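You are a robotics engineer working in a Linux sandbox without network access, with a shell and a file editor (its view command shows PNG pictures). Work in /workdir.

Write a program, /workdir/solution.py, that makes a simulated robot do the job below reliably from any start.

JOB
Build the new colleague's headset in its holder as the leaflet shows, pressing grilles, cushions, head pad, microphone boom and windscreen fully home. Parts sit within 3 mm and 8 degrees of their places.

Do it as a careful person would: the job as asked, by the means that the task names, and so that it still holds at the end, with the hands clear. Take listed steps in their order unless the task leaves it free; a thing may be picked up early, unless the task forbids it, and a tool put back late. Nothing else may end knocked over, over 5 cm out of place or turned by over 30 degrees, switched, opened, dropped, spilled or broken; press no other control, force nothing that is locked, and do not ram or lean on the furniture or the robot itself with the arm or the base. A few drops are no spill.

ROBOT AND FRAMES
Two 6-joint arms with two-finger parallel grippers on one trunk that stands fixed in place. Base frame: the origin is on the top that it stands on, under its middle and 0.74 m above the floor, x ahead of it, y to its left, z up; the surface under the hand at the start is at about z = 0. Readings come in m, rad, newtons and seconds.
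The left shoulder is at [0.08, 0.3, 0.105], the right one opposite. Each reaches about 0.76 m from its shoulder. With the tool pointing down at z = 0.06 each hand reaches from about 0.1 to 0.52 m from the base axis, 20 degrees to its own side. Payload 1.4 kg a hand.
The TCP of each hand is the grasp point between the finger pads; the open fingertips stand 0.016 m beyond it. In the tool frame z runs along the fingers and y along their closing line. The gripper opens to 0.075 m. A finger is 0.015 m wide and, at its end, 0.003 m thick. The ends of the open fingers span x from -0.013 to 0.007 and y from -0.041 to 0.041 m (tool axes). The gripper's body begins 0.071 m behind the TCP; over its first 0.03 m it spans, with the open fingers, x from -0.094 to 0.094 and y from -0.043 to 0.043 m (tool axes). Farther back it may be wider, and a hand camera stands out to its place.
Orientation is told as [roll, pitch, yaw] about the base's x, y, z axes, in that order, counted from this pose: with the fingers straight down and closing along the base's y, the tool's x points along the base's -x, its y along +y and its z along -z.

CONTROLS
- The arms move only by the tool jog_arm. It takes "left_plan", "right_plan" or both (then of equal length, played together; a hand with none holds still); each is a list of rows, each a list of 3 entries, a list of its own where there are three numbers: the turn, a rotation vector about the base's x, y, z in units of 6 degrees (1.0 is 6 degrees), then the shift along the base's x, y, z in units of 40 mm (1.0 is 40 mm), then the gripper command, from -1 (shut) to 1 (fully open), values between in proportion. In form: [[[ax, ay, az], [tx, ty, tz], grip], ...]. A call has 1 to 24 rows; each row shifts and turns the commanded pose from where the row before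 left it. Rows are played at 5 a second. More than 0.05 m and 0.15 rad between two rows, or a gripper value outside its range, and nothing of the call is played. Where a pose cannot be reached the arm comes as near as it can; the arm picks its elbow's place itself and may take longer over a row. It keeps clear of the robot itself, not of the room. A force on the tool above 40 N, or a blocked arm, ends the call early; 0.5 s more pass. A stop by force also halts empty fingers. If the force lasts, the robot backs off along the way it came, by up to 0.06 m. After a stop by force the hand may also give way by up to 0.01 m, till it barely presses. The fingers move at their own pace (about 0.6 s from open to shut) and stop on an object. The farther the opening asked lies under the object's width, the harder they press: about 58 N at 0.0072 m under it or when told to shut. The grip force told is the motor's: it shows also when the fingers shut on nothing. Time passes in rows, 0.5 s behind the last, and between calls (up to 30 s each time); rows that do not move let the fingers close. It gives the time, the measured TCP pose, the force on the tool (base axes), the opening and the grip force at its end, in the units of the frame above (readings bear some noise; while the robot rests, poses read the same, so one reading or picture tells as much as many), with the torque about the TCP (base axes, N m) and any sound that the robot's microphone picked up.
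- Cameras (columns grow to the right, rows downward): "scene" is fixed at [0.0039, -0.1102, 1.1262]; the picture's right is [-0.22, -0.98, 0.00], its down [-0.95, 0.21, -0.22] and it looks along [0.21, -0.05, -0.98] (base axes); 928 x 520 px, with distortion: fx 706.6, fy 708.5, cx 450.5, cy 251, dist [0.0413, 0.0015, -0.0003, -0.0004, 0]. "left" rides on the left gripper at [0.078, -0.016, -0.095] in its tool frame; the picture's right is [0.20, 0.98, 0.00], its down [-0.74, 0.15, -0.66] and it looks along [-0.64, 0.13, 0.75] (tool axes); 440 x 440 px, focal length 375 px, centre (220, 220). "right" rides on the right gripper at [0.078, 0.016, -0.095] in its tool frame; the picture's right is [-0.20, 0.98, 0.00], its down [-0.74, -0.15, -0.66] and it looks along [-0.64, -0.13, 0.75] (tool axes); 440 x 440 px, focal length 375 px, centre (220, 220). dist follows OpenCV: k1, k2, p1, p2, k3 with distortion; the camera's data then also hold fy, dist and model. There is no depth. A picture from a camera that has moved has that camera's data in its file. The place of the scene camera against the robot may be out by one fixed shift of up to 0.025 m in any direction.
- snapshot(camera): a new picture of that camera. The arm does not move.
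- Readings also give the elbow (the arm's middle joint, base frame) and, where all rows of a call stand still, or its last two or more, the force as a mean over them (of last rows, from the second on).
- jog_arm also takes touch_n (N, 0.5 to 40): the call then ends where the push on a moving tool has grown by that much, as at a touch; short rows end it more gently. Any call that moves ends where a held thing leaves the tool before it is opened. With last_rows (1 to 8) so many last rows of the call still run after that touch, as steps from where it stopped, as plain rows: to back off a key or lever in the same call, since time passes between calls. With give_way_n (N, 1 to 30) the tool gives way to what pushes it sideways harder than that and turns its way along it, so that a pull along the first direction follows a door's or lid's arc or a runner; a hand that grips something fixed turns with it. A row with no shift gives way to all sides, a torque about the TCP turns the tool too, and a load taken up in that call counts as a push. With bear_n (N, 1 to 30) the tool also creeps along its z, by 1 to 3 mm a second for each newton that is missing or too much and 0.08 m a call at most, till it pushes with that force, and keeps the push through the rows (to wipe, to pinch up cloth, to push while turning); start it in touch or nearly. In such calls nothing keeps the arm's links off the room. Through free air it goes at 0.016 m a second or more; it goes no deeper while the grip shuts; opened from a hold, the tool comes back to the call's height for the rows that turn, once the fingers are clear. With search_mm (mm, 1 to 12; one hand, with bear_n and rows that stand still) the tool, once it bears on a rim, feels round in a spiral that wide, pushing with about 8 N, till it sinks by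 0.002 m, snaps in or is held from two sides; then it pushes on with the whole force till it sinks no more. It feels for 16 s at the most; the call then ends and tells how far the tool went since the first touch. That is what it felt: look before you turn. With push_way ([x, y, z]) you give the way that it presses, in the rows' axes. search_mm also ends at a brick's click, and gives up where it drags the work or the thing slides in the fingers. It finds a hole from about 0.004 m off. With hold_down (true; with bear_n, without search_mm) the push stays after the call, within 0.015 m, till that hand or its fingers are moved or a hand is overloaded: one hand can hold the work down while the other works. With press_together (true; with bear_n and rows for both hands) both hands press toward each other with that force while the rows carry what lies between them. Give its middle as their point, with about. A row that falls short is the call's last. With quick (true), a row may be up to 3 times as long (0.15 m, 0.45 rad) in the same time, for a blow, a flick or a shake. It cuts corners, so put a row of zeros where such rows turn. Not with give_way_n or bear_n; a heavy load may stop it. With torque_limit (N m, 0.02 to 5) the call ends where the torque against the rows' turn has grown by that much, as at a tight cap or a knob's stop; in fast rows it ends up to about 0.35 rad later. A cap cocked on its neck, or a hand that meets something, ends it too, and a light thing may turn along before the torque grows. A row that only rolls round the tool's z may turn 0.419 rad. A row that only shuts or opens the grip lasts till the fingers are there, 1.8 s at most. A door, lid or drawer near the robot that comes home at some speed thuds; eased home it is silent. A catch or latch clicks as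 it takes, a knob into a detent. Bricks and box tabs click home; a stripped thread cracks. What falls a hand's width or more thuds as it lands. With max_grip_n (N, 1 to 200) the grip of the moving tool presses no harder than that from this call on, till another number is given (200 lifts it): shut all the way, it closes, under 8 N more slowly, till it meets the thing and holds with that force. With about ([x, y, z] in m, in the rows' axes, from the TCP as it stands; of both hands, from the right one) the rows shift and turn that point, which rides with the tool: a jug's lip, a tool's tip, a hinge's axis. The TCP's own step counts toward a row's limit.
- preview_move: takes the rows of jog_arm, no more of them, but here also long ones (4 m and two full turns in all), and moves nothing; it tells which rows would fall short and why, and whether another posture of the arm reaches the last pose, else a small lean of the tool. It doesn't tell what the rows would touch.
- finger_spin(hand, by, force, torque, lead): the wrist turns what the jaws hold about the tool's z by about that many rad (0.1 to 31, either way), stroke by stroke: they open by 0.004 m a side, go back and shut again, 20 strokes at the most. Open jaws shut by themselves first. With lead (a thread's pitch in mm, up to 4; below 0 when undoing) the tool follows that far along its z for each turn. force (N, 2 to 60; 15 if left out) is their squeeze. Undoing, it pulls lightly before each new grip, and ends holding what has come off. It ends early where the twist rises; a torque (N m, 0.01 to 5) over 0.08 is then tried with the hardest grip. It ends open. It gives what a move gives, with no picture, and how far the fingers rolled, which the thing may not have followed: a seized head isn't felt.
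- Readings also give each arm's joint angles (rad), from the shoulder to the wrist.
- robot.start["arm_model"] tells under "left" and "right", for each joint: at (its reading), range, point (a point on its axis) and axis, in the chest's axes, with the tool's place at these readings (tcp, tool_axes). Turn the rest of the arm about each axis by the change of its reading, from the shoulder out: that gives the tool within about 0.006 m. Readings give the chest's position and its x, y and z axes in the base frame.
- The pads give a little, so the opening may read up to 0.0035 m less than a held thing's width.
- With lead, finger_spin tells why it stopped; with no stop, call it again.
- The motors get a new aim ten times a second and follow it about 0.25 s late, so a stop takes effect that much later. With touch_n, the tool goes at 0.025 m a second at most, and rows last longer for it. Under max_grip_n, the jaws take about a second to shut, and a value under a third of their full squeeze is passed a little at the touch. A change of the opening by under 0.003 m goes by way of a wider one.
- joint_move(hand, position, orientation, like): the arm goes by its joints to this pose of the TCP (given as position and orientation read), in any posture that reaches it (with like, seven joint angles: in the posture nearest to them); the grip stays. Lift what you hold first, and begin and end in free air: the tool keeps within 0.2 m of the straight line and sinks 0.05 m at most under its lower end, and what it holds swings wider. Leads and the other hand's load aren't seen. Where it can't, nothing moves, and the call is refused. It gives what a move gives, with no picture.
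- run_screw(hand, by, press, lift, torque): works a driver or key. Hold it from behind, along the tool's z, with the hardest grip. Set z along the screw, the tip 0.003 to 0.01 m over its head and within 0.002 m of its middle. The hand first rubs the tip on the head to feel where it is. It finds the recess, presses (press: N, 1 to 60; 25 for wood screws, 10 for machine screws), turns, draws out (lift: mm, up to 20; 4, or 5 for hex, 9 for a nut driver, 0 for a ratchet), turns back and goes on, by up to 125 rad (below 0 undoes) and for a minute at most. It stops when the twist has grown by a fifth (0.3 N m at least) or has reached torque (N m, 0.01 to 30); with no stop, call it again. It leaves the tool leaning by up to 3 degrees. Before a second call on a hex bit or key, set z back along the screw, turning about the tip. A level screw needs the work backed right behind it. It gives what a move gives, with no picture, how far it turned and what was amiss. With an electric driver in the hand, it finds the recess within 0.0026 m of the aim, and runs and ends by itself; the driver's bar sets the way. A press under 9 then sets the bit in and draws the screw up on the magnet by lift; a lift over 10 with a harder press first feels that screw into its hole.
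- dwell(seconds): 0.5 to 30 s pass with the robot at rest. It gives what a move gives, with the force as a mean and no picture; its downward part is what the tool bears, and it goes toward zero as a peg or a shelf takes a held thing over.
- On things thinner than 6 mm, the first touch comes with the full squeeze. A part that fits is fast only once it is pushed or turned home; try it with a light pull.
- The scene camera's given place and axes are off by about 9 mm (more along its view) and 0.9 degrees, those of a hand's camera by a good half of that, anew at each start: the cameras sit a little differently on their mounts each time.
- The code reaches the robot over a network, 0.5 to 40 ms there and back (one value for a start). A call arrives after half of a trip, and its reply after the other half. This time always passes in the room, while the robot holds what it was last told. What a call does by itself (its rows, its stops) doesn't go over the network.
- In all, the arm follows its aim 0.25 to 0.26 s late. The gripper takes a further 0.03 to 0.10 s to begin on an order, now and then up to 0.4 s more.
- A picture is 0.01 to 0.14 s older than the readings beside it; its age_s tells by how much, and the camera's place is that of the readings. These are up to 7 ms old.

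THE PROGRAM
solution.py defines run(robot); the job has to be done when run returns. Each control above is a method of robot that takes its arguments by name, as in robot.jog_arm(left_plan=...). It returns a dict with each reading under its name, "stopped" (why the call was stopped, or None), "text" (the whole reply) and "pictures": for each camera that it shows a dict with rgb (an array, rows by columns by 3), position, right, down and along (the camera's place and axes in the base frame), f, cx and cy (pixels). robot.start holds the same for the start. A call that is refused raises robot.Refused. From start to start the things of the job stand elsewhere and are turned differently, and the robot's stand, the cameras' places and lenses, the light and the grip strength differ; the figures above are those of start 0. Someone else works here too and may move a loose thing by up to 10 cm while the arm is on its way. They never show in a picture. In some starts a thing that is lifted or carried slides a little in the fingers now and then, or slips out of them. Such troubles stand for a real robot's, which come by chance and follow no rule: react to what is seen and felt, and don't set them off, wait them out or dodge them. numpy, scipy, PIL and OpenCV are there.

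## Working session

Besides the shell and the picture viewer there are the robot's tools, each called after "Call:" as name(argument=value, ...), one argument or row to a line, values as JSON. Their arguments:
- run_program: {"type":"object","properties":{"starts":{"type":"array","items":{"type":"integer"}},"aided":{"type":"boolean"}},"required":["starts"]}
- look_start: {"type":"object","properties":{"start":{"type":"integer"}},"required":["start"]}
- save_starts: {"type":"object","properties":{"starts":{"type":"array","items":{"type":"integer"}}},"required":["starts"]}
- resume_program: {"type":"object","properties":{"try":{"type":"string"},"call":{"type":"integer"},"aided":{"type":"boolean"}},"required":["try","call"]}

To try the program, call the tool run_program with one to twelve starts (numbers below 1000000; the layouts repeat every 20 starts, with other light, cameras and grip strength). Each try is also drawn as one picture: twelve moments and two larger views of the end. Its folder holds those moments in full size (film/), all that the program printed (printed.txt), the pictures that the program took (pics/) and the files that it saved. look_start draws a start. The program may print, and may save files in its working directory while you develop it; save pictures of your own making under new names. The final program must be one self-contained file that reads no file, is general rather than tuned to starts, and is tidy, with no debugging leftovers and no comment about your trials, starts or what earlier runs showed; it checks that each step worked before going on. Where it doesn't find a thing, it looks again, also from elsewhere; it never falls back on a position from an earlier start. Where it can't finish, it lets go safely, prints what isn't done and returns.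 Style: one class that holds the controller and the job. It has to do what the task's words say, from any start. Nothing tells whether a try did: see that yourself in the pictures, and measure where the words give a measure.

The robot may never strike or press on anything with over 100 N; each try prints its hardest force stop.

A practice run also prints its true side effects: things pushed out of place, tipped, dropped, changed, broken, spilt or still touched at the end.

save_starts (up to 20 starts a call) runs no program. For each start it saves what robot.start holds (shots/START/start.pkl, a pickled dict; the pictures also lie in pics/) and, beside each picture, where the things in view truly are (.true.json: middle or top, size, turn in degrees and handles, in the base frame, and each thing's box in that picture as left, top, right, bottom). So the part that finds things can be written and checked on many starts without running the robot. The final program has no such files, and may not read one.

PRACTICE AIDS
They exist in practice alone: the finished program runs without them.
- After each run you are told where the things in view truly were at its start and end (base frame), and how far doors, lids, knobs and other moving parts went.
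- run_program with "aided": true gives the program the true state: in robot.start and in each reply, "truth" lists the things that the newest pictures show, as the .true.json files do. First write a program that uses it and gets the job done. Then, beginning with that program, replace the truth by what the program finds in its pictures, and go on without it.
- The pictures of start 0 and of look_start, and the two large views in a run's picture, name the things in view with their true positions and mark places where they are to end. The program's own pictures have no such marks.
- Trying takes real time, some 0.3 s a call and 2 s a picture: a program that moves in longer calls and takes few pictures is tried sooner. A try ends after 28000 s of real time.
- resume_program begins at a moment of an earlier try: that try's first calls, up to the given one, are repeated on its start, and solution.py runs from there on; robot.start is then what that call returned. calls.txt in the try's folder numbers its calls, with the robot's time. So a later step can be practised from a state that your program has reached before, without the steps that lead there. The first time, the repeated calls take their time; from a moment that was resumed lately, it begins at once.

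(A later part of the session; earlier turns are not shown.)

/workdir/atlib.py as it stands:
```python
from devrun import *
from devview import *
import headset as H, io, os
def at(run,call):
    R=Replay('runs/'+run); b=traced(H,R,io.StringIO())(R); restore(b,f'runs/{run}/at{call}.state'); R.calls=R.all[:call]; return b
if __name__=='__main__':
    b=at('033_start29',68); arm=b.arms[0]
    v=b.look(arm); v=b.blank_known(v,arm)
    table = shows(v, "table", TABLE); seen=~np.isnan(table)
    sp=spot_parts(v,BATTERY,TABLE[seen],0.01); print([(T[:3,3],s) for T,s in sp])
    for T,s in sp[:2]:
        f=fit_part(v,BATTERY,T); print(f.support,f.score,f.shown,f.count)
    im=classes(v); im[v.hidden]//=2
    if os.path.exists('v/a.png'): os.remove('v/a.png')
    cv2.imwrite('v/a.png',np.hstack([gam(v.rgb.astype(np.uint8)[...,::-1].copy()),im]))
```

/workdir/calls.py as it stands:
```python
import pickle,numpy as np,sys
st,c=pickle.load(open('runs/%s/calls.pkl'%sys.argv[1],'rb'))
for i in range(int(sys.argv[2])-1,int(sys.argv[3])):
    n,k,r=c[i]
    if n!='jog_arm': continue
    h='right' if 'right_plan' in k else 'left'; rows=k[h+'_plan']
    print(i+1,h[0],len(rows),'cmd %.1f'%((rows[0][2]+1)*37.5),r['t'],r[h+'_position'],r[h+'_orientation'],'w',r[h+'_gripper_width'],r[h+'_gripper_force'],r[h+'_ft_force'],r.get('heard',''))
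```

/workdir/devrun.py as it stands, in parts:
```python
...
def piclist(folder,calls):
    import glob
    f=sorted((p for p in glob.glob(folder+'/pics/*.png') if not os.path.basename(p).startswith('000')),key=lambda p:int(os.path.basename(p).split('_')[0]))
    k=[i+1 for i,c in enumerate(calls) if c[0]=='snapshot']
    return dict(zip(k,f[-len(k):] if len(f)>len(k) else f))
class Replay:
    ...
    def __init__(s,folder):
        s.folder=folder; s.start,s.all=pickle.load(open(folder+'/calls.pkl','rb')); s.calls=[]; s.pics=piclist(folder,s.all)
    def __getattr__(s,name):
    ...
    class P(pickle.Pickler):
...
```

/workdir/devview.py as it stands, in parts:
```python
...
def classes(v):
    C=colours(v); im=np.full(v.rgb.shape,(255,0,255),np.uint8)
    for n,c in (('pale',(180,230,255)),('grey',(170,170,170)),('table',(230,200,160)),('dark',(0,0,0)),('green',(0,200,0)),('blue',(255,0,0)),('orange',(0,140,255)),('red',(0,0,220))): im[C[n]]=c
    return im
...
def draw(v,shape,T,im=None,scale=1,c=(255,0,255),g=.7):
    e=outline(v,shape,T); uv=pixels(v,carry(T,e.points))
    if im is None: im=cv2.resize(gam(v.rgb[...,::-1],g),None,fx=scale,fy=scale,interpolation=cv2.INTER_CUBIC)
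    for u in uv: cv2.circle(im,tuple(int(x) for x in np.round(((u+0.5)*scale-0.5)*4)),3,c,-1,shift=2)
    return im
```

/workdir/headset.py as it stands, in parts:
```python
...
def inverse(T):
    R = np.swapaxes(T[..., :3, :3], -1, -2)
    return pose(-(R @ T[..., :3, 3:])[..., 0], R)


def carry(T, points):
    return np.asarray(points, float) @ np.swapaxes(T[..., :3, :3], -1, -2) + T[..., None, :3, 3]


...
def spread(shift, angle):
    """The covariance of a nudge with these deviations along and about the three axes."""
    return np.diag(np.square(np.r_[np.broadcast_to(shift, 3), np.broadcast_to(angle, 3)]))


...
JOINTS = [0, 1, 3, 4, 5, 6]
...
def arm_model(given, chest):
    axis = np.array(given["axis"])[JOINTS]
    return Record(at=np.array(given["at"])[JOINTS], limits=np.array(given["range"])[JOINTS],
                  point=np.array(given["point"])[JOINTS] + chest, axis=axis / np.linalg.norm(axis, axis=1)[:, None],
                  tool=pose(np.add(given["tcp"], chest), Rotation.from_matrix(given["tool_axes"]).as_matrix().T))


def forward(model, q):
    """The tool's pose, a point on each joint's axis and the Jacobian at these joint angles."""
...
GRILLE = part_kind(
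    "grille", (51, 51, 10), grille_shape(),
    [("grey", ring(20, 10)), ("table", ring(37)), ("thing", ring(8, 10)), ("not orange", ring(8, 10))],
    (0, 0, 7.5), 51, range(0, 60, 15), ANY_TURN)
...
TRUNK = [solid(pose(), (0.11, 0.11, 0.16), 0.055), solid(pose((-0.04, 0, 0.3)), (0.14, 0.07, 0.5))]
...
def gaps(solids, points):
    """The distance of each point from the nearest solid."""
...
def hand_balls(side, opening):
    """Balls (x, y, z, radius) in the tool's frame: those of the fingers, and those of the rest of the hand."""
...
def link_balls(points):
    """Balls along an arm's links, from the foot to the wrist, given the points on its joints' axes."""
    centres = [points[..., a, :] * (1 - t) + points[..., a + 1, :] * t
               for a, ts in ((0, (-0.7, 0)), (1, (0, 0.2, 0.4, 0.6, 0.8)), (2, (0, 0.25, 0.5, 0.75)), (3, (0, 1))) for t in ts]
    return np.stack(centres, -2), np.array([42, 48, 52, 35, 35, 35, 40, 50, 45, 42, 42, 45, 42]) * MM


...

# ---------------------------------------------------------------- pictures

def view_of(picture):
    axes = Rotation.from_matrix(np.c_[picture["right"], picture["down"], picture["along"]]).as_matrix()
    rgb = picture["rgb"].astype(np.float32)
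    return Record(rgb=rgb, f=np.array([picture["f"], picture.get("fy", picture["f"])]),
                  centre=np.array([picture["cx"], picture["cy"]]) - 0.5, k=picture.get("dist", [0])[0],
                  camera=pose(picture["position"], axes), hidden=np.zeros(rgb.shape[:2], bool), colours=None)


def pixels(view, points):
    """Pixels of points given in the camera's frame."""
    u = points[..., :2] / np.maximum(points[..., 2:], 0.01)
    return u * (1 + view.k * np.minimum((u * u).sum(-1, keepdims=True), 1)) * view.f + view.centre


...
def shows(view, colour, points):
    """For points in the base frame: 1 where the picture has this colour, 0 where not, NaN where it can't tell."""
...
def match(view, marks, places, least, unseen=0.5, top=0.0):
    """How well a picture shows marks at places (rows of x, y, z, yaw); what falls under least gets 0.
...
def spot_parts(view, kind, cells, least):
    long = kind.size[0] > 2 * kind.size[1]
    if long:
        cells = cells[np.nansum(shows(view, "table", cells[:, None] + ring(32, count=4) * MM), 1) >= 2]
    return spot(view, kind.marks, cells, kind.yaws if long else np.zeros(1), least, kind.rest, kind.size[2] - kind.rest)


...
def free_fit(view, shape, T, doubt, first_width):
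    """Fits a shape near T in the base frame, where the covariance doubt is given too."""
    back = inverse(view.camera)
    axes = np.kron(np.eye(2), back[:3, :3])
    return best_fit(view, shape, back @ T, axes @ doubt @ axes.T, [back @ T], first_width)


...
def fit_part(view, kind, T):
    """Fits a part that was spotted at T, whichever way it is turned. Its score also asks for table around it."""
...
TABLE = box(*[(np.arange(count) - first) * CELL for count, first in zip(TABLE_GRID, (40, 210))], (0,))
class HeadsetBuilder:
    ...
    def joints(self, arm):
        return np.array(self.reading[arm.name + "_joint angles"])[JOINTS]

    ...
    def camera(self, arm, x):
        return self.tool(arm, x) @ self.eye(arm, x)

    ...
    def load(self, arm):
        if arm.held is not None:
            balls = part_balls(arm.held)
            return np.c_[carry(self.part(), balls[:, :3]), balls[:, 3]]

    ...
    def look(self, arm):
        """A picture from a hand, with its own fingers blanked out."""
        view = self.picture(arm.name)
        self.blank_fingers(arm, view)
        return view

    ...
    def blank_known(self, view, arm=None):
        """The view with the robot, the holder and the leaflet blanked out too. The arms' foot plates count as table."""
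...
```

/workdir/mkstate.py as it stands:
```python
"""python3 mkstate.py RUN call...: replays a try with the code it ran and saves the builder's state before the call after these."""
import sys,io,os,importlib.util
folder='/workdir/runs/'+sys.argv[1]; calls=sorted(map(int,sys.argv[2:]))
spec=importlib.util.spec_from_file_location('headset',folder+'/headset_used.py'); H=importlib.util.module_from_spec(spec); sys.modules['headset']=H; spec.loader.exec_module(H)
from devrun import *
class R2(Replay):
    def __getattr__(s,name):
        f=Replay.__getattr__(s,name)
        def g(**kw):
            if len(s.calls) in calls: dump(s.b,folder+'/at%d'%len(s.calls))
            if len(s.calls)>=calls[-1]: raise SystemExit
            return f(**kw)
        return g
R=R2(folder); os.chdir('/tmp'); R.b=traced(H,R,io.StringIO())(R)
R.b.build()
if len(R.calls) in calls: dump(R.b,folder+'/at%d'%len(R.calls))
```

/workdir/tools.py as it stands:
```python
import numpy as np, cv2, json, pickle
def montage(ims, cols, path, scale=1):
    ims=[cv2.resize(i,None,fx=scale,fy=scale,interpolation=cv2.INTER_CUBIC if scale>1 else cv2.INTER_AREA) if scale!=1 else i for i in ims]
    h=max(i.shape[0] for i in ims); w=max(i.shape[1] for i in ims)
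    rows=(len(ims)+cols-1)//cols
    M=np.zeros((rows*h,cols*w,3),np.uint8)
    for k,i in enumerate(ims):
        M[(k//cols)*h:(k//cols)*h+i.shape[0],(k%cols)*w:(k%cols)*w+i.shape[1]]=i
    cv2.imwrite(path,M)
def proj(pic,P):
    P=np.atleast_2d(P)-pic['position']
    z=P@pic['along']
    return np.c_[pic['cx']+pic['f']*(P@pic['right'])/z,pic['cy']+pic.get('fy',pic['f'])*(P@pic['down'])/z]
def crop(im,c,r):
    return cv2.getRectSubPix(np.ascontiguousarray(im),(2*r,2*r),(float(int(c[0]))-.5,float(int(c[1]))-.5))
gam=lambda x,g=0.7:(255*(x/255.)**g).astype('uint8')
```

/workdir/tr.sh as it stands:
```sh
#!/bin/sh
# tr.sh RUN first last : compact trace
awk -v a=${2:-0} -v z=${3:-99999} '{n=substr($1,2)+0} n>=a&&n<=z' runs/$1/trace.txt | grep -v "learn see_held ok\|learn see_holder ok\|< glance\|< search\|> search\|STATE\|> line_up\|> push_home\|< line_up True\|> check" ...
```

```bash
cd /workdir && cat > t.py <<'E'
import pickle,sys,os
from devrun import piclist
from tools import *
import headset as H
f='runs/034_start29'; st,c=pickle.load(open(f+'/calls.pkl','rb')); P=piclist(f,c)
pt=np.array([0.622,0.554,0.01]); ims=[]
for k in sorted(P):
    for cam,p in c[k-1][2]['pictures'].items():
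        v=H.view_of({**p,'rgb':np.zeros((520,928,3)) if cam=='scene' else np.zeros((440,440,3))})
        s=H.carry(H.inverse(v.camera),[pt])[0]; uv=H.pixels(v,s)
        if s[2]>0 and (uv>-10).all() and uv[0]<v.rgb.shape[1]+10 and uv[1]<v.rgb.shape[0]+10:
            print(k,cam,uv.round(),round(s[2],2))
            if cam!='scene' or not ims:
                im=gam(cv2.imread(P[k])); cv2.circle(im,tuple(np.int32(uv)),40,(0,0,255),1); im=cv2.resize(im,(440,440)); cv2.putText(im,str(k),(3,14),0,.5,(0,255,0),1); ims.append(im)
k=[k for k in sorted(P) if 'scene' in P[k]][0]
if os.path.exists('v/a.png'): os.remove('v/a.png')
if ims: montage(ims[:6],3,'v/a.png')
cv2.imwrite('v/b.png',gam(cv2.imread(P[k])))
E
python3 t.py
```

```text
3 scene [304. 426.] 1.12
14 left [411. 411.] 0.35
16 left [419. 432.] 0.33
31 left [409. 412.] 0.35
199 left [217. 150.] 0.33
208 scene [304. 426.] 1.12
211 left [218. 149.] 0.33
215 right [269. 304.] 0.71
220 right [ 23. 240.] 0.62
222 right [264. 328.] 0.63
266 left [307. 436.] 0.46
285 left [306. 428.] 0.47
295 scene [304. 426.] 1.12
298 left [206. 147.] 0.33
303 scene [304. 426.] 1.12
309 scene [304. 426.] 1.12
312 left [213. 149.] 0.32
321 scene [304. 426.] 1.12
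323 left [208. 158.] 0.33
332 left [369. 430.] 0.39
333 scene [304. 426.] 1.12
335 left [213. 144.] 0.33
340 scene [304. 426.] 1.12
342 left [205. 146.] 0.33
352 scene [304. 426.] 1.12
355 left [211. 154.] 0.33
362 scene [304. 426.] 1.12
366 left [213. 151.] 0.33
372 scene [304. 426.] 1.12
375 left [207. 144.] 0.33
384 scene [304. 426.] 1.12
387 left [211. 146.] 0.33
390 scene [304. 426.] 1.12
394 scene [304. 426.] 1.12
397 left [213. 152.] 0.33
407 scene [304. 426.] 1.12
409 left [208. 163.] 0.33
419 scene [304. 426.] 1.12
422 left [208. 157.] 0.33
433 scene [304. 426.] 1.12
437 left [215. 148.] 0.33
440 scene [304. 426.] 1.12
446 scene [304. 426.] 1.12
450 left [214. 145.] 0.33
460 scene [304. 426.] 1.12
463 left [214. 150.] 0.33
472 scene [304. 426.] 1.12
474 left [215. 154.] 0.32
482 right [384. 344.] 0.93
483 scene [304. 426.] 1.12
487 left [209. 148.] 0.33
496 scene [304. 426.] 1.12
499 left [209. 147.] 0.33
502 scene [304. 426.] 1.12
506 scene [304. 426.] 1.12
509 left [214. 141.] 0.33
517 scene [304. 426.] 1.12
521 left [212. 142.] 0.33
526 scene [304. 426.] 1.12
529 scene [304. 426.] 1.12
532 left [212. 144.] 0.33
536 scene [304. 426.] 1.12
539 scene [304. 426.] 1.12
543 left [211. 147.] 0.33
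551 scene [304. 426.] 1.12
554 left [215. 148.] 0.33
```

View /workdir/v/b.png

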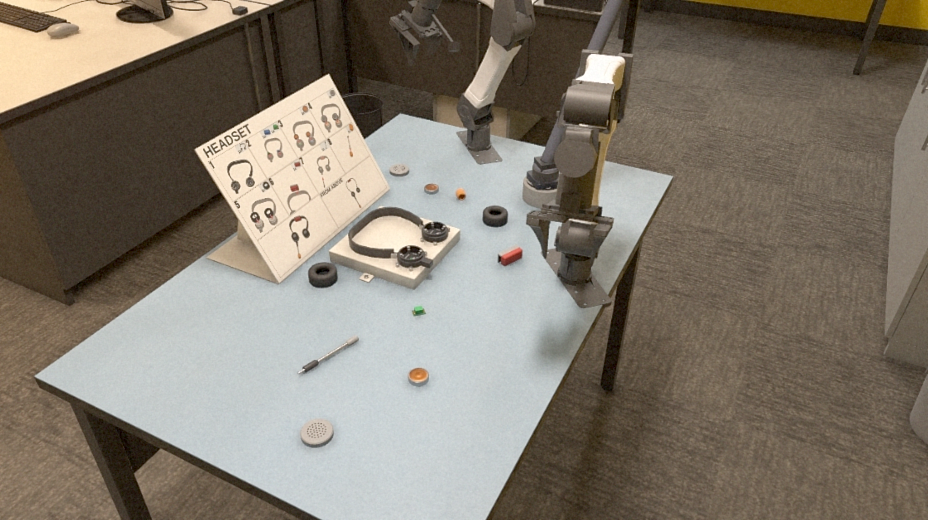

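```bash
cd /workdir && python3 mkstate.py 034_start29 297 && cat > t.py <<'E'
from atlib import *
b=at('034_start29',297); arm=b.arms[0]
v=b.look(arm); v=b.blank_known(v,arm)
table = shows(v, "table", TABLE); seen=~np.isnan(table)
sp=spot_parts(v,GRILLE,TABLE[seen],0.001); print([(T[:3,3],s) for T,s in sp])
for T,s in sp[:2]:
    f=fit_part(v,GRILLE,T); print(f.support,f.score,f.shown,f.count)
    for c,p in GRILLE.marks: print(c,match(v,[(c,p)],np.array([[*T[:3,3],0]]),0,top=0.01))
im=classes(v); im[v.hidden]//=2
if os.path.exists('v/a.png'): os.remove('v/a.png')
cv2.imwrite('v/a.png',np.hstack([gam(v.rgb.astype(np.uint8)[...,::-1].copy()),im]))
E
python3 t.py; cat devview.py
```

```text
state /workdir/runs/034_start29/at297 at call 297
[(array([0.608, 0.565, 0.   ]), np.float64(1.0)), (array([0.588, 0.42 , 0.   ]), np.float64(0.1378819444444444)), (array([0.593, 0.753, 0.   ]), np.float64(0.08274219654224536)), (array([0.675, 0.683, 0.   ]), np.float64(0.07539113362630209)), (array([0.548, 0.408, 0.   ]), np.float64(0.07130208333333332)), (array([0.872, 0.452, 0.   ]), np.float64(0.0627373589409722)), (array([0.644, 0.678, 0.   ]), np.float64(0.049480523003472235)), (array([0.62 , 0.774, 0.   ]), np.float64(0.047487486537101345)), (array([0.624, 0.722, 0.   ]), np.float64(0.03431134259259258)), (array([0.818, 0.522, 0.   ]), np.float64(0.02893518518518519)), (array([0.716, 0.7  , 0.   ]), np.float64(0.028810628255208335)), (array([0.683, 0.829, 0.   ]), np.float64(0.028301052517361105)), (array([0.74 , 0.588, 0.   ]), np.float64(0.023630401234567906)), (array([0.648, 0.8  , 0.   ]), np.float64(0.02265652126736111)), (array([0.84 , 0.484, 0.   ]), np.float64(0.019483506944444437)), (array([0.807, 0.737, 0.   ]), np.float64(0.01936387803819444)), (array([0.722, 0.831, 0.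   ]), np.float64(0.018815104166666666)), (array([0.646, 0.744, 0.   ]), np.float64(0.016874999999999994)), (array([0.756, 0.72 , 0.   ]), np.float64(0.011289062499999997)), (array([0.853, 0.758, 0.   ]), np.float64(0.009329155815972223)), (array([0.679, 0.777, 0.   ]), np.float64(0.006132330246913579)), (array([0.7  , 0.796, 0.   ]), np.float64(0.0027874228395061724))]
0.24715798523696555 0.22569993525973764 0.999558693733451 123
grey [1.]
table [1.]
thing [1.]
not orange [1.]
0.15112865678335602 0.12777649163023133 0.9997011356843993 152
grey [0.167]
table [0.902]
thing [0.917]
not orange [1.]
from headset import *
import pickle,json,time
from tools import montage,gam,crop
np.set_printoptions(precision=3,suppress=True,linewidth=200)
NAMES={'radio board':BOARD,'headset battery':BATTERY,'speaker':SPEAKER,'speaker grille':GRILLE,'ear cushion':CUSHION,'head pad':PAD,'microphone boom':BOOM,'foam windscreen':WINDSCREEN}
def classes(v):
    C=colours(v); im=np.full(v.rgb.shape,(255,0,255),np.uint8)
    for n,c in (('pale',(180,230,255)),('grey',(170,170,170)),('table',(230,200,160)),('dark',(0,0,0)),('green',(0,200,0)),('blue',(255,0,0)),('orange',(0,140,255)),('red',(0,0,220))): im[C[n]]=c
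    return im
def label(im,v,T,text,c=(0,255,255)):
    u=pixels(v,carry(inverse(v.camera),[T[:3,3]]))[0].astype(int); cv2.putText(im,text,(int(u[0]),int(u[1])),0,.4,c,1)
def draw(v,shape,T,im=None,scale=1,c=(255,0,255),g=.7):
    e=outline(v,shape,T); uv=pixels(v,carry(T,e.points))
    if im is None: im=cv2.resize(gam(v.rgb[...,::-1],g),None,fx=scale,fy=scale,interpolation=cv2.INTER_CUBIC)
    for u in uv: cv2.circle(im,tuple(int(x) for x in np.round(((u+0.5)*scale-0.5)*4)),3,c,-1,shift=2)
    return im
```

View /workdir/v/a.png

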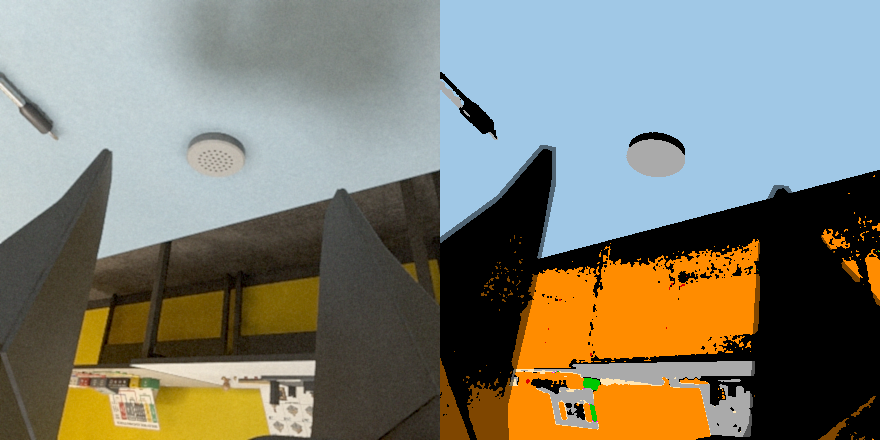

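```bash
cd /workdir && cat > t.py <<'E'
from atlib import *
b=at('034_start29',297); arm=b.arms[0]
v=b.look(arm); v=b.blank_known(v,arm)
table = shows(v, "table", TABLE); seen=~np.isnan(table)
sp=spot_parts(v,GRILLE,TABLE[seen],0.5)
T=sp[0][0]; print(v.camera[:3,3], b.joints(arm))
f=fit_part(v,GRILLE,T); print((v.camera@f.pose)[:3,3],(v.camera@f.pose)[:3,2])
ims=[draw(v,GRILLE.shape,inverse(v.camera)@T,scale=6)[700:1150,1070:1520],draw(v,GRILLE.shape,f.pose,scale=6)[700:1150,1070:1520]]
g=free_fit(v,GRILLE.shape[:1],T,spread((0.006,0.006,0.02),(0.06,0.06,0.3)),5); print(g.support,g.count,(v.camera@g.pose)[:3,3],(v.camera@g.pose)[:3,2])
ims.append(draw(v,GRILLE.shape,g.pose,scale=6)[700:1150,1070:1520])
if os.path.exists('v/a.png'): os.remove('v/a.png')
cv2.imwrite('v/a.png',np.hstack(ims))
E
python3 t.py
```

```text
[0.355 0.535 0.21 ] [-0.583  0.733  0.686  1.395  1.347 -0.51 ]
[ 0.612  0.565 -0.001] [ 0.002 -0.002  1.   ]
0.32594998168241873 56 [0.61  0.565 0.001] [ 0.015 -0.004  1.   ]
```

View /workdir/v/a.png

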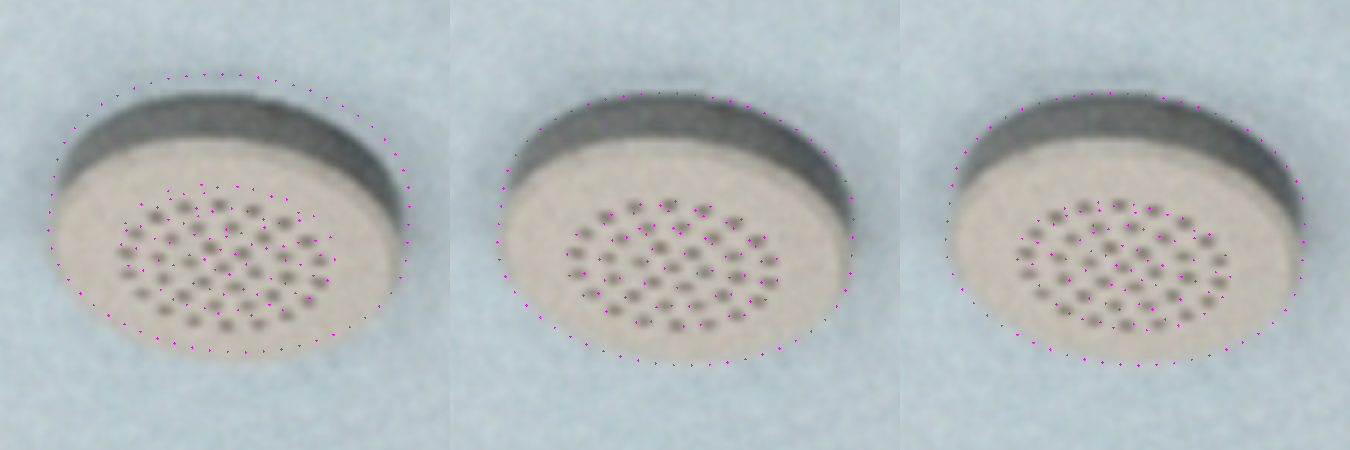

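```bash
cd /workdir && for s in 7 8 25 13 19 4; do echo "== $s"; grep -E "DROP|pop|thud|CHECK False|< mount False|CUT|< pick False|> poke|< push_home False|< line_up False|FEEL False|> drag| NO " runs/034_start$s/trace.txt | sed 's/  */ /g; s/hand out of reach, approached as far as the arm can//' | cut -c1-130 | tr '\n' ';' | cut -c1-2500; echo; done
```

```text
== 7
[5] learn see_holder NO sup 0.09 n 1046 surp 1 [-4.9 -2.6 3.3 3.9 17.4 -0.1];[39] < mount False;[99] learn see_holder NO sup 0.10 n 769 surp 2 [ 4.8 -0.5 -7.4 5.9 -1.4 21.9];[114] > drag battery;[152] < mount False;[162] < pick False;[200] learn see_part NO sup 0.27 n 67 surp 0 [ 0.4 -0.4 -0.3 -0.6 1. 3.8];[202] learn see_part NO sup 0.27 n 67 surp 0 [ 0.5 -0.7 -0.6 -2.8 1.3 3.2];[538] < line_up False;

== 8
[6] learn see_holder NO sup 0.07 n 1034 surp 0 [ -0.1 4.2 2.3 -14.6 5.4 6.4];[72] < mount False;[147] PLAY CUT None [('right ', "row 2 (row 2: the arm would meet the robot's body; short by 0.007 m and 0.035 rad)")];[167] PLAY CUT None [('left ', 'row 2 (row 2: joint 4 at its end (1 is at the shoulder); short by 0.005 m and 0.0 rad)')];[181] PLAY CUT None [('right ', "row 3 (row 3: the arm would meet the robot's body; short by 0.005 m and 0.017 rad)")];[325] > drag cushion;[343] < pick False;[343] < pick False;[343] < pick False;[343] < pick False;[343] < pick False;[343] < pick False;[343] < pick False;[343] < pick False;[343] < pick False;[343] < pick False;[343] < pick False;[343] < pick False;[343] < pick False;[343] < pick False;[460] > drag microphone boom;[480] < pick False;[488] < pick False;[492] > drag microphone boom;[508] < pick False;[581] > drag windscreen;[626] learn see_holder NO sup 0.28 n 147 surp 0 [ 0.3 -0.2 0.1 -0.8 -1.5 3.8];[631] learn see_holder NO sup 0.35 n 331 surp 1 [-1. -0.4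 -0.3 -1.5 -3.8 8.4];

== 25
[5] learn see_holder NO sup 0.08 n 1080 surp 1 [ 1.6 4. 0.2 -31.2 19. -5. ];[14] > drag radio board;[19] PLAY CUT stopped in row 4 (left hand): the force on the tool passed its limit at 40 N (the readings are from after the stop);;[73] < mount False;[139] < mount False;[165] < mount False;[195] < mount False;[269] > drag speaker;[437] HEARD pop;[447] > poke cushion;[461] > poke grille;[475] > poke grille;[497] learn see_holder NO sup 0.13 n 763 surp 1 [ 5.3 1.2 2.2 -5.9 15.9 -17.3];[710] < line_up False;[736] > drag windscreen;[804] PLAY CUT None [('left ', 'row 4 (row 4: joint 4 at its end (1 is at the shoulder); short by 0.011 m and 0.0 rad)')];[805] learn see_holder NO sup 0.37 n 190 surp 1 [ 0.4 0.4 0.6 1.4 2.8 -1.7];

== 13
[5] learn see_holder NO sup 0.06 n 842 surp 0 [ 3.2 5.3 -3.6 -11.9 3.4 19.2];[37] < mount False;[75] < pick False;[97] < mount False;[332] < pick False;[332] < pick False;[332] < pick False;[332] < pick False;[332] < pick False;[332] < pick False;[332] < pick False;[332] < pick False;[332] < pick False;[332] < pick False;[332] < pick False;[332] < pick False;[332] < pick False;[332] < pick False;[332] < pick False;[332] < pick False;[332] < pick False;[332] < pick False;[332] < pick False;[332] < pick False;[332] < pick False;[332] < pick False;[472] > drag windscreen;

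== 19
[5] learn see_holder NO sup 0.09 n 1101 surp 1 [ 2.9 5.5 -0.5 -35.3 21.3 -5.3];[28] > drag radio board;[86] < push_home False;[113] < mount False;[170] < pick False;[242] PLAY CUT None [('right ', "row 6 (row 6: the arm would meet the robot's body; short by 0.001 m and 0.122 rad)")];[242] < pick False;[243] PLAY CUT None [('right ', "row 1 (row 1: the arm would meet the robot's body; short by 0.003 m and 0.035 rad)")];[243] < pick False;[245] < pick False;[255] PLAY CUT None [('right ', "row 19 (row 19: the arm would meet the robot's body; short by 0.005 m and 0.087 rad)")];[255] < pick False;[256] PLAY CUT None [('right ', "row 23 (row 23: the arm would meet the robot's body; short by 0.005 m and 0.017 rad)")];[256] < pick False;[257] PLAY CUT None [('right ', "row 1 (row 1: the arm would meet the robot's body; short by 0.006 m and 0.052 rad)")];[257] < pick False;[258] PLAY CUT None [('right ', "row 23 (row 23: the arm would meet the robot's body; short by 0.009 m and 0.052 rad)")];[258] < pick False;[259] PLAY CUT None [('right ', "row 1 (row 1: the arm would meet the robot's body; short by 0.003 m and 0.035 rad)")];[259] < pick False;[260] PLAY CUT None [('right ', "row 3 (row 3: the arm would meet the robot's body; short by 0.003 m and 0.07 rad)")];[260] < pick False;[261] PLAY CUT None [('right ', "row 1 (row 1: the arm would meet the robot's body; short by 0.004 m and 0.017 rad)")];[261] < pick False;[262] PLAY CUT None [('right ', "row 2 (row 2: the arm would meet the robot's body; short by 0.002 m and 0.07 rad)")];[262] < pick False;[263] PLAY CUT None [('right ', "row 2 (row 2: the arm would meet the robot's body; short by 0.003 m and 0.07 rad)")];[263] < pick False;[264] PLAY CUT None [('right ', "row 1 (row 1: the arm would meet the robot's body; short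 by 0.004 m and 0.017 rad)")];[264] < pick False;[265] PLAY CUT None [('right ', "row 2 (row 2: the arm would meet the robot's body; short by 0.004 m and 0.07 rad)")];[265] < pick False;[266] PLAY CUT None [('right ', "row 1 (row 1: the arm would meet the robot's body; short by 0.005 m and 0.017 rad)")];[266] < pick False;[267] PLAY CUT None [('right ', "row 1 (row 1: the arm would meet the robot's body; short by 0.003 m and 0.035 rad)")];[267] < pick False;[269] PLAY CUT None [('right ', "row 10 (row 10: the arm would meet the robot's body; short by 0.008 m and 0.0 rad)")];[269] < pick False;[270] PLAY CUT None [('right ', "row 1 (row 1: the arm would meet the robot's body; short by 0.003 m and 0

== 4
[6] learn see_holder NO sup 0.07 n 1040 surp 0 [ -4. 1.8 -0.7 -17.4 17.6 -11.6];[17] learn see_holder NO sup 0.25 n 786 surp 3 [ 6.4 -7.5 1. 24.8 14.3 25.9];[91] > drag battery;[483] learn see_holder NO sup 0.23 n 120 surp 4 [-4.5 1.9 1.9 -0.6 -8.4 -6.7];[486] learn see_holder NO sup 0.28 n 116 surp 5 [ -4.1 2. 2.4 1. -10.5 -4.3];[489] learn see_holder NO sup 0.26 n 121 surp 4 [ -4.1 0.6 0.7 4.5 -14.2 -0.7];[492] learn see_holder NO sup 0.18 n 119 surp 4 [-4.4 1.7 1.7 -0.8 -6.9 -7.2];[494] < mount False;[521] < pick False;[523] < pick False;[526] < pick False;[557] learn see_held NO sup 0.30 n 71 surp 1 [ -0.2 -0.3 -1.7 -55.5 9.9 7. ];[559] learn see_held NO sup 0.30 n 71 surp 1 [ -0.2 -0.4 -1.6 -57.4 9.8 8.1];
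```

```bash
cd /workdir && ./tr.sh 034_start25 12 22; python3 calls.py 034_start25 14 22 | cut -c1-200;  grep -A12 "^\[5[0-9]\] > pick\|^\[12[0-9]\] > pick" runs/034_start25/trace.txt | head -5; sed -n '/^\[70\]/,/^\[74\]/p' runs/034_start25/trace.txt | head; grep -B3 "< mount False" runs/034_start{25,13,7,8}/trace.txt | grep "work\|see_held" | cut -c1-140
```

```text
[12] learn see_fingers WIDE 0.62 sup 0.62 n 215 surp 0 [-0. 0. 0.1 0.3 -0.1 -0.2]
[12] < calibrate True
[12] > carry_out radio board
glance [12]
[14] > drag radio board
[17] learn see_part ok sup 0.56 n 94 surp 0 [ 0.4 -0.2 2. -0.8 1.1 2. ]
[19] PLAY CUT stopped in row 4 (left hand): the force on the tool passed its limit at 40 N (the readings are from after the stop); the commanded pose 
[19] press 0 F [-4.6 -0.7 0.4]
[20] press 0 F [ 4.3 0.5 -0.4]
[21] press 0 F [1.6 0.3 1.1]
[22] press 0 F [1.9 0.6 1.5]
15 l 23 cmd 0.0 50.8 [0.7653, 0.3881, 0.0568] [-0.978, -0.045, 1.854] w 0.0 38.4 [0.8, 0.8, 0.5] 
18 l 5 cmd 0.0 53.1 [0.7803, 0.395, 0.032] [-0.962, -0.046, 1.859] w 0.0 38.1 [-3.9, -1.0, 0.5] 
19 l 6 cmd 0.0 54.3 [0.7824, 0.3956, 0.0279] [-0.972, -0.044, 1.858] w 0.0 0.0 [-4.6, -0.7, 0.4] 
20 l 21 cmd 0.0 59.0 [0.7633, 0.3918, 0.022] [-0.991, -0.035, 1.861] w 0.0 0.1 [4.3, 0.5, -0.4] 
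21 l 13 cmd 0.0 62.2 [0.7442, 0.3849, 0.0219] [-0.99, -0.037, 1.848] w 0.0 0.0 [1.6, 0.3, 1.1] 
22 l 11 cmd 0.0 64.9 [0.7254, 0.3817, 0.0223] [-0.994, -0.031, 1.859] w 0.0 0.1 [1.9, 0.6, 1.5] 
[57] > pick left radio board
[61]   learn see_part ok sup 0.63 n 90 surp 0 [ 2.1  0.1 -0.7 -0.1  2.1 -0.5]
[63]   learn see_part ok sup 0.63 n 96 surp 0 [ 0.1  0.3 -0.5 -0.3  1.4  0.1]
[64]   press 2 F [-1.1 -1.   5.7]
[65]   FEEL True shift 1.7 tip now 1.3 F [-1.1, -1.0, 5.7] mount [ 0.   0.  -0.1]
[70]   learn see_held WIDE 0.29 sup 0.64 n 44 surp 0 [  0.1  -1.4   0.7 -20.1  -4.1   0.2]
[70] < pick True
[70] STATE s0_70
[70] > mount left radio board
[73]   learn see_held ok sup 0.65 n 45 surp 0 [ -0.    0.1  -0.6 -11.6   0.1  -2.5]
[73]   learn see_holder ok sup 0.66 n 540 surp 2 [ 0.1  0.1  1.4  0.2  5.2 -3.6]
[73]   work True [ -1.2  -2.8  21.3  15.8  11.7 -11. ] w 10.9
[73] < mount False
[73] > put_down left
[75]   learn see_held ok sup 0.51 n 45 surp 0 [-0.  -0.1  0.5  0.6 -0.3  0.1]
runs/034_start25/trace.txt-[73]   learn see_held ok sup 0.65 n 45 surp 0 [ -0.    0.1  -0.6 -11.6   0.1  -2.5]
runs/034_start25/trace.txt-[73]   work True [ -1.2  -2.8  21.3  15.8  11.7 -11. ] w 10.9
runs/034_start25/trace.txt-[139]   learn see_held ok sup 0.45 n 25 surp 0 [ 0.  -0.1 -0.2 -1.9 -0.3 -0.4]
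runs/034_start25/trace.txt-[139]   work True [-2.4 -3.3 18.9 -7.3 11.1 -2.7] w 12.2
runs/034_start25/trace.txt-[165]   learn see_held ok sup 0.45 n 27 surp 0 [-0.  -0.1 -0.3 -4.3 -0.3 -1. ]
runs/034_start25/trace.txt-[165]   work True [-1.4 -2.8 17.3 -8.5 18.6  5.2] w 12.2
runs/034_start25/trace.txt-[195]   learn see_held ok sup 0.55 n 26 surp 0 [ 0.1 -0.1 -0.3 -2.4 -1.2  0.5]
runs/034_start25/trace.txt-[195]   work True [-2.7 -1.7 17.1 -5.1 17.1  3.7] w 12.2
runs/034_start13/trace.txt-[37]   learn see_held ok sup 0.64 n 40 surp 0 [-0.  -0.1  0.2 -6.5  2.3 -0.7]
runs/034_start13/trace.txt-[37]   work True [  1.3  -0.1  17.8 -10.5   7.3   3.7] w 11.2
runs/034_start13/trace.txt-[97]   learn see_held ok sup 0.38 n 30 surp 0 [ 0.1 -0.  -0.2 -2.  -0.5  1.4]
runs/034_start13/trace.txt-[97]   work True [ 0.8 -1.9 20.7 -4.5 -6.8 -2.6] w 12.2
runs/034_start7/trace.txt-[39]   learn see_held ok sup 0.40 n 35 surp 0 [-0.  -0.  -0.1 -5.2  1.3  0.4]
runs/034_start7/trace.txt-[39]   work True [-0.7 -0.6 23.  -0.5 -2.2  7.5] w 11.3
runs/034_start7/trace.txt-[152]   learn see_held ok sup 0.42 n 29 surp 0 [-0.1 -0.1 -0.2 -3.7  1.7 -0.5]
runs/034_start7/trace.txt-[152]   work True [ 0.7  0.8 18.   4.9  9.2 -8.3] w 12.2
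runs/034_start8/trace.txt-[72]   learn see_held ok sup 0.49 n 24 surp 0 [-0.   0.  -0.3 -2.9  0.9  0. ]
runs/034_start8/trace.txt-[72]   work True [-1.   1.  18.2 11.3  7.1  1.8] w 12.0
```

```bash
cd /workdir && ./tr.sh 034_start13 326 345 | uniq -c | awk '!s[$0]++' | head -20; ./tr.sh 034_start8 325 352 | awk '!s[$0]++' | head -30;  ./tr.sh 034_start19 236 300 | grep -v "PLAY CUT\|< pick False" | awk '{printf "%s; ", $0}' | cut -c1-1800
```

```text
      1 [326] HEARD snap
      1 [326] press 6 F [ 0.8 -1.1 5.4]
      1 [326] < push_home True
      1 [330] CHECK True cushion 0.82 118 [-0. -0.1 0. 0. 0. 0. ]
      1 [330] < mount True
      1 [330] < carry_out None
      1 [330] > carry_out cushion
      1 glance [330]
      1 [332] > pick right cushion
      1 [332] < pick False
      1 [337] learn see_part ok sup 0.90 n 151 surp 0 [-0.1 0.4 -0.8 1.7 -3.5 7.2]
      1 [339] learn see_part ok sup 0.88 n 185 surp 0 [ 0. -0.3 0.5 0.8 1.1 1.9]
      1 [340] press 2 F [-1.6 1.1 4.4]
      1 [341] FEEL True shift 0.1 tip now 3.1 F [-1.6, 1.1, 4.4] mount [ 0. -0. -0.]
      1 [343] learn see_part ok sup 0.87 n 193 surp 1 [ 0.3 -1.6 -0.7 1.3 -0.6 2.6]
      1 [345] learn see_part ok sup 0.88 n 192 surp 1 [-0.5 0.9 0.2 0.6 0.1 -2.1]
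[325] CHECK True cushion 0.81 89 [-0.1 -0.1 0. 0. 0. 0. ]
[325] < mount True
[325] < carry_out None
[325] > carry_out cushion
[325] > drag cushion
[328] learn see_part ok sup 0.88 n 131 surp 3 [ -1.2 -1. 6.1 -4.2 -10.6 -2.2]
[330] press 0 F [-1.2 -0.1 1.2]
[331] press 0 F [1.5 1. 1.5]
[332] press 0 F [0.7 0.2 2.1]
[333] press 0 F [1.8 0.2 0.1]
[334] press 0 F [2.5 0. 1.6]
[335] press 0 F [ 1.6 -0.2 1.3]
[336] press 0 F [2.4 0.1 1.8]
[337] press 0 F [1.8 0.5 1.5]
[338] press 0 F [ 1.7 -0.2 0.9]
[340] < drag None
glance [340]
[343] > pick right cushion
[343] < pick False
[347] learn see_part ok sup 0.89 n 135 surp 0 [ 0. 0.2 -0.4 -0.1 5.3 -12.6]
[349] learn see_part ok sup 0.90 n 156 surp 0 [-0.2 0.6 0.4 0.5 -1.5 2.8]
[350] press 2 F [0.1 0.7 3.4]
[351] FEEL True shift -0.3 tip now 2.7 F [0.1, 0.7, 3.4] mount [-0. 0. 0.]
[239] CHECK True speaker 0.53 153 [-0.7 -0. 0. 0. 0. 0. ]; [239] < mount True; [239] < carry_out None; [239] > carry_out grille; glance [239]; [241] > pick right grille; [242] > pick right grille; [243] > pick right grille; glance [245] [248] [250]; [254] > pick right grille; [255] > pick right grille; [256] > pick right grille; [257] > pick right grille; [258] > pick right grille; [259] > pick right grille; [260] > pick right grille; [261] > pick right grille; [262] > pick right grille; [263] > pick right grille; [264] > pick right grille; [265] > pick right grille; [266] > pick right grille; [267] > pick right grille; [269] > pick right grille; [270] > pick right grille; [271] > pick right grille; [272] > pick right grille; [273] > pick right grille; [275] > pick right grille; [276] > pick right grille; [277] > pick right grille; [281] learn see_part ok sup 0.68 n 393 surp 1 [ 0.2 0.1 -0.9 0.7 -0.3 1.8]; [283] learn see_part ok sup 0.71 n 438 surp 1 [ 0.2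 -0.1 -0.7 0.1 1. -1.3]; [284] press 2 F [1.8 1.7 9.1]; [285] FEEL True shift 0.7 tip now 3.6 F [1.8, 1.7, 9.1] mount [ 0. -0.1 -0.1]; [287] learn see_part ok sup 0.71 n 438 surp 0 [ 0.1 0.1 0. -0.4 1.1 -1.3]; [290] < pick True; [290] > mount right grille; [292] work True [-2.7 -1.6 22. -7. 11.1 -0.1] w 50.0; [294] work True [ 0.1 -1.8 7.7 -6.4 5.2 -0.9] w 50.0; [296] work True [ 1.3 0.8 8. 20.1 -4.3 -1.1] w 50.0; [298] work True [ 0. -0.3 6.3 12.5 6.4 -2.2] w 50.0; [300] work True [-0.1 1.4 7.1 20.9 1.1 -0.2] w 50.0; 
```

```bash
cd /workdir && cat > t.py <<'E'
import pickle,glob,re
from devview import *
for f in sorted(glob.glob('runs/03[1-4]_*/calls.pkl')):
    st,c=pickle.load(open(f,'rb'))
    last=None
    for i,(n,k,r) in enumerate(c):
        for key,v in r.items():
            if 'out of reach' in key and 'body' in v:
                side=key.split()[0]; m=arm_model(st['arm_model'][side],st['chest position']); q=np.array(r[side+'_joint angles'])[JOINTS]
                if last is not None and abs(q-last).max()<0.1: continue
                last=q; s=forward(m,q); sg=1 if side=='right' else -1
                L,R=link_balls(s.points); fi,bo=hand_balls(sg,r[side+'_gripper_width']); hand=np.r_[fi,bo]; C=carry(s.tool,hand[:,:3])
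                own=np.linalg.norm(C[:,None]-L[None,:6],axis=-1)-hand[:,3:]-R[:6]; a,bb=np.unravel_index(own.argmin(),own.shape)
                gl=gaps(TRUNK,L)-R; gh=gaps(TRUNK,C)-hand[:,3]
                print(f[5:-10],i+1,side[0],q.round(2),'own %.0f (h%d l%d)'%(own.min()*1e3,a-len(fi),bb),'trunk link %.0f (l%d) %s'%(gl.min()*1e3,gl.argmin(),L[gl.argmin()]),'hand %.0f (h%d) %s'%(gh.min()*1e3,gh.argmin()-len(fi),C[gh.argmin()]))
E
python3 t.py
```

```text
031_start10 351 r [ 0.06 -0.41  2.49  1.17  1.57  0.61] own -0 (h-4 l2) trunk link 203 (l1) [ 0.06  -0.3    0.064] hand 167 (h6) [ 0.108 -0.213  0.146]
031_start10 355 r [-0.21 -0.22  2.42  1.26  1.39  0.68] own 1 (h-4 l2) trunk link 203 (l1) [ 0.06  -0.3    0.064] hand 194 (h6) [ 0.154 -0.218  0.172]
033_start10 125 r [-0.09 -0.27  2.35  1.32  1.46  0.6 ] own 5 (h-8 l2) trunk link 203 (l1) [ 0.06  -0.3    0.064] hand 184 (h6) [ 0.137 -0.217  0.185]
033_start16 205 r [-1.45 -0.35  2.52  1.    1.59 -1.66] own 42 (h3 l2) trunk link 146 (l7) [ 0.051 -0.229  0.353] hand 364 (h-39) [ 0.025 -0.428  0.071]
034_start12 863 l [ 1.4   0.46  1.56  0.4   1.37 -0.25] own 268 (h9 l5) trunk link 32 (l9) [0.104 0.043 0.315] hand 70 (h6) [ 0.126 -0.082  0.097]
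034_start19 242 r [ 1.1  -0.28  2.33  1.27  1.38  0.8 ] own 16 (h-4 l2) trunk link 104 (l12) [ 0.158 -0.106  0.218] hand 73 (h-43) [ 0.053 -0.119  0.11 ]
034_start19 255 r [ 1.29 -0.29  2.3   1.22  1.47  0.69] own 29 (h-4 l2) trunk link 63 (l12) [ 0.123 -0.085  0.23 ] hand 64 (h-41) [ 0.06  -0.103  0.107]
034_start19 256 r [ 1.63 -0.47  2.36  1.16  1.43 -0.84] own 23 (h6 l2) trunk link 27 (l12) [ 0.049 -0.102  0.25 ] hand 37 (h0) [ 0.027 -0.094  0.164]
034_start19 258 r [ 1.15 -0.16  2.25  1.26  1.41  0.6 ] own 37 (h-8 l2) trunk link 91 (l11) [ 0.15  -0.098  0.296] hand 67 (h-43) [ 0.053 -0.112  0.11 ]
034_start19 269 r [ 1.94 -0.33  2.33  1.26  1.68 -0.92] own 18 (h-39 l2) trunk link 25 (l12) [-0.018 -0.102  0.23 ] hand 53 (h-1) [ 0.014 -0.103  0.112]
034_start19 275 r [ 1.16 -0.56  2.43  1.21  1.42  1.31] own 20 (h-3 l2) trunk link 103 (l12) [ 0.131 -0.139  0.242] hand 65 (h-68) [ 0.052 -0.11   0.077]
034_start19 276 r [ 1.68 -0.7   2.49  1.1   1.88  0.96] own 12 (h-4 l2) trunk link 66 (l12) [ 0.042 -0.142  0.251] hand 74 (h-58) [ 0.049 -0.12   0.084]
034_start8 147 r [ 1.19 -0.8   2.34  1.44  1.27  1.93] own 21 (h0 l2) trunk link 125 (l12) [ 0.106 -0.183  0.29 ] hand 53 (h6) [-0.001 -0.115  0.257]
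034_start8 181 r [1.49 0.41 1.82 0.78 1.34 2.05] own 218 (h9 l5) trunk link 13 (l10) [ 0.085 -0.003  0.27 ] hand 3 (h-3) [0.024 0.062 0.06 ]
```

```bash
cd /workdir && cat prev.py | head -30; cat exp.py | head -40; cat ed.py; cat calls.py
```

```text
from devview import *
import re,collections
st=pickle.load(open('shots/0/start.pkl','rb')); b=HeadsetBuilder(Record(start=st)); data=pickle.load(open('runs/028_start0/prev.pkl','rb'))
def parts(arm,q):
    s=forward(arm.model,q); fing,body=hand_balls(arm.side,OPEN); hand=np.r_[fing,body]; L,LR=link_balls(s.points)
    C=np.r_[carry(s.tool,hand[:,:3]),L[5:]]; R=np.r_[hand[:,3],LR[5:]]; nm=['f']*len(fing)+['b%d'%j for j in range(len(body))]+['l%d'%j for j in range(5,len(L))]
    g=gaps(b.solids()[:2],C)-R; own=np.linalg.norm(C[:len(hand),None]-L[:6],axis=-1)-R[:len(hand),None]-LR[:6]; a,z=np.unravel_index(own.argmin(),own.shape)
    oc,orr=b.other(arm).parked; ap=np.linalg.norm(C[:,None]-oc,axis=-1)-R[:,None]-orr
    return Record(C=C,R=R,nm=nm,trunk=g.min(),tn=nm[g.argmin()],tc=C[g.argmin()],own=own.min(),on='%s-%d'%(nm[a],z),apart=ap.min())
rows=[]
for name,qs,text in data:
    arm=b.arms[name=='right']; m=re.search(r'\(row (\d+): ([^;]*)',text)
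    rows.append((arm,qs,int(m[1]) if m else None,m[2] if m else 'ok'))
if __name__=='__main__':
    print(collections.Counter(r[3] for r in rows))
    G=collections.defaultdict(list)
    for arm,qs,k,why in rows:
        if k is None or k<7: continue
        p=parts(arm,qs[k])
        if 'other' in why: G['apart'].append(p.apart)
        elif 'body' in why:
            G['trunk '+p.tn+(' low' if p.tc[2]<.17 else ' high') if p.trunk<p.own else 'own '+p.on].append(min(p.trunk,p.own))
    for k,v in sorted(G.items()): print(k,len(v),(np.percentile(v,[0,50,90,100])*1000).round(0))
    ok=[parts(arm,qs[-1 if k is None else k-1]) for arm,qs,k,why in rows if k is None or k>7]
    print('ok mins',[(np.percentile([getattr(p,n) for p in ok],[0,2,10])*1000).round(0) for n in ('trunk','own','apart')])
from devrun import *
from headset import *
def choose(b,arm,step):
    k=step.kind; best=None
    for p in b.loose:
        if p.kind is k:
            c=b.reach(arm,k,p.pose,min(OPEN,k.width+.022),b.solids(p)).min(1)+b.reach(arm,k,b.holder()@step.seat,k.width+.006,b.solids(frame=False),-step.way*.04).min(1)
            if best is None or c.min()-p.score<best[0]: best=(c.min()-p.score,p,k.grips[c.argmin()],c.argmin())
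    return best
def look2(b,arm):
    v=b.look(arm); a=b.see_held(arm,v); return a,b.see_holder(arm,v)
def hover(b,arm,step):
    k=step.kind; g=inverse(b.part())
    c=b.reach(arm,k,b.holder()@step.seat,k.width+.006,b.solids(frame=False),-step.way*.04,grips=g[None])[0]
    spin=k.spins[c.argmin()]; b.spin=spin
    ok=b.travel(arm,goal(b,step,step.stroke+.03)); print('travel',ok,c.min(),look2(b,arm))
    b.steer(arm,goal(b,step,step.stroke+.004)); print(look2(b,arm))
def goal(b,step,back=0):
    H=b.holder(); return shifted(H@step.seat@b.spin@inverse(b.part()),-H[:3,:3]@step.way*back)
def err(b,arm,step):
    return step_between(step.seat@b.spin,inverse(b.holder())@b.tool(arm)@b.part())*1000
def rep(b,arm,step,tag=''):
    r=b.reading; print(tag,err(b,arm,step).round(1),'F',np.round(r[arm.name+'_ft_force'],1),'w %.1f'%(b.width(arm)*1000),r['stopped'] or '')
def align(b,arm,step,n=5):
    way=b.holder()[:3,:3]@step.way
    for i in range(n):
        look2(b,arm)
        if i==n-1 or b.trim(arm,goal(b,step,step.stroke+.002),b.part()[:3,3],way,.0008,.002): break
    rep(b,arm,step,'aligned %d'%i)
def sounds(b): return {k:v for k,v in b.reading.items() if not k.startswith(('left','right','chest','t','pic')) and v}
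def hover(b,arm,step):
    k=step.kind; c=b.reach_seat(arm,step,inverse(b.part())[None])[0]; b.spin=k.spins[c.argmin()]
    ok=b.travel(arm,goal(b,step,step.stroke+.03)); print('travel',ok,'%.2f'%c.min(),look2(b,arm))
    b.steer(arm,goal(b,step,step.stroke+.003))
def push(b,arm,step,f,look=True):
    way=b.holder()[:3,:3]@step.way; T=b.tool(arm); left=(goal(b,step)[:3,3]-T[:3,3])@way
    b.press(arm,shifted(T,way*np.clip(left,0,.01)),b.part()[:3,3],way*f); s=sounds(b)
    rep(b,arm,step,'press %d %s %s'%(f,s or '',look2(b,arm) if look else ''))
import glob
def P(f): return glob.glob("/workdir/src/%s*"%f)[0]
def sub(f,a,b):
    s=open(P(f)).read(); assert s.count(a)==1,(f,s.count(a),a); open(P(f),'w').write(s.replace(a,b))
def span(f,a,b,new):
    s=open(P(f)).read(); i=s.index(a); j=s.index(b,i) if b else len(s); open(P(f),'w').write(s[:i]+new+s[j:])
import pickle,numpy as np,sys
st,c=pickle.load(open('runs/%s/calls.pkl'%sys.argv[1],'rb'))
for i in range(int(sys.argv[2])-1,int(sys.argv[3])):
    n,k,r=c[i]
    if n!='jog_arm': continue
    h='right' if 'right_plan' in k else 'left'; rows=k[h+'_plan']
    print(i+1,h[0],len(rows),'cmd %.1f'%((rows[0][2]+1)*37.5),r['t'],r[h+'_position'],r[h+'_orientation'],'w',r[h+'_gripper_width'],r[h+'_gripper_force'],r[h+'_ft_force'],r.get('heard',''))
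```

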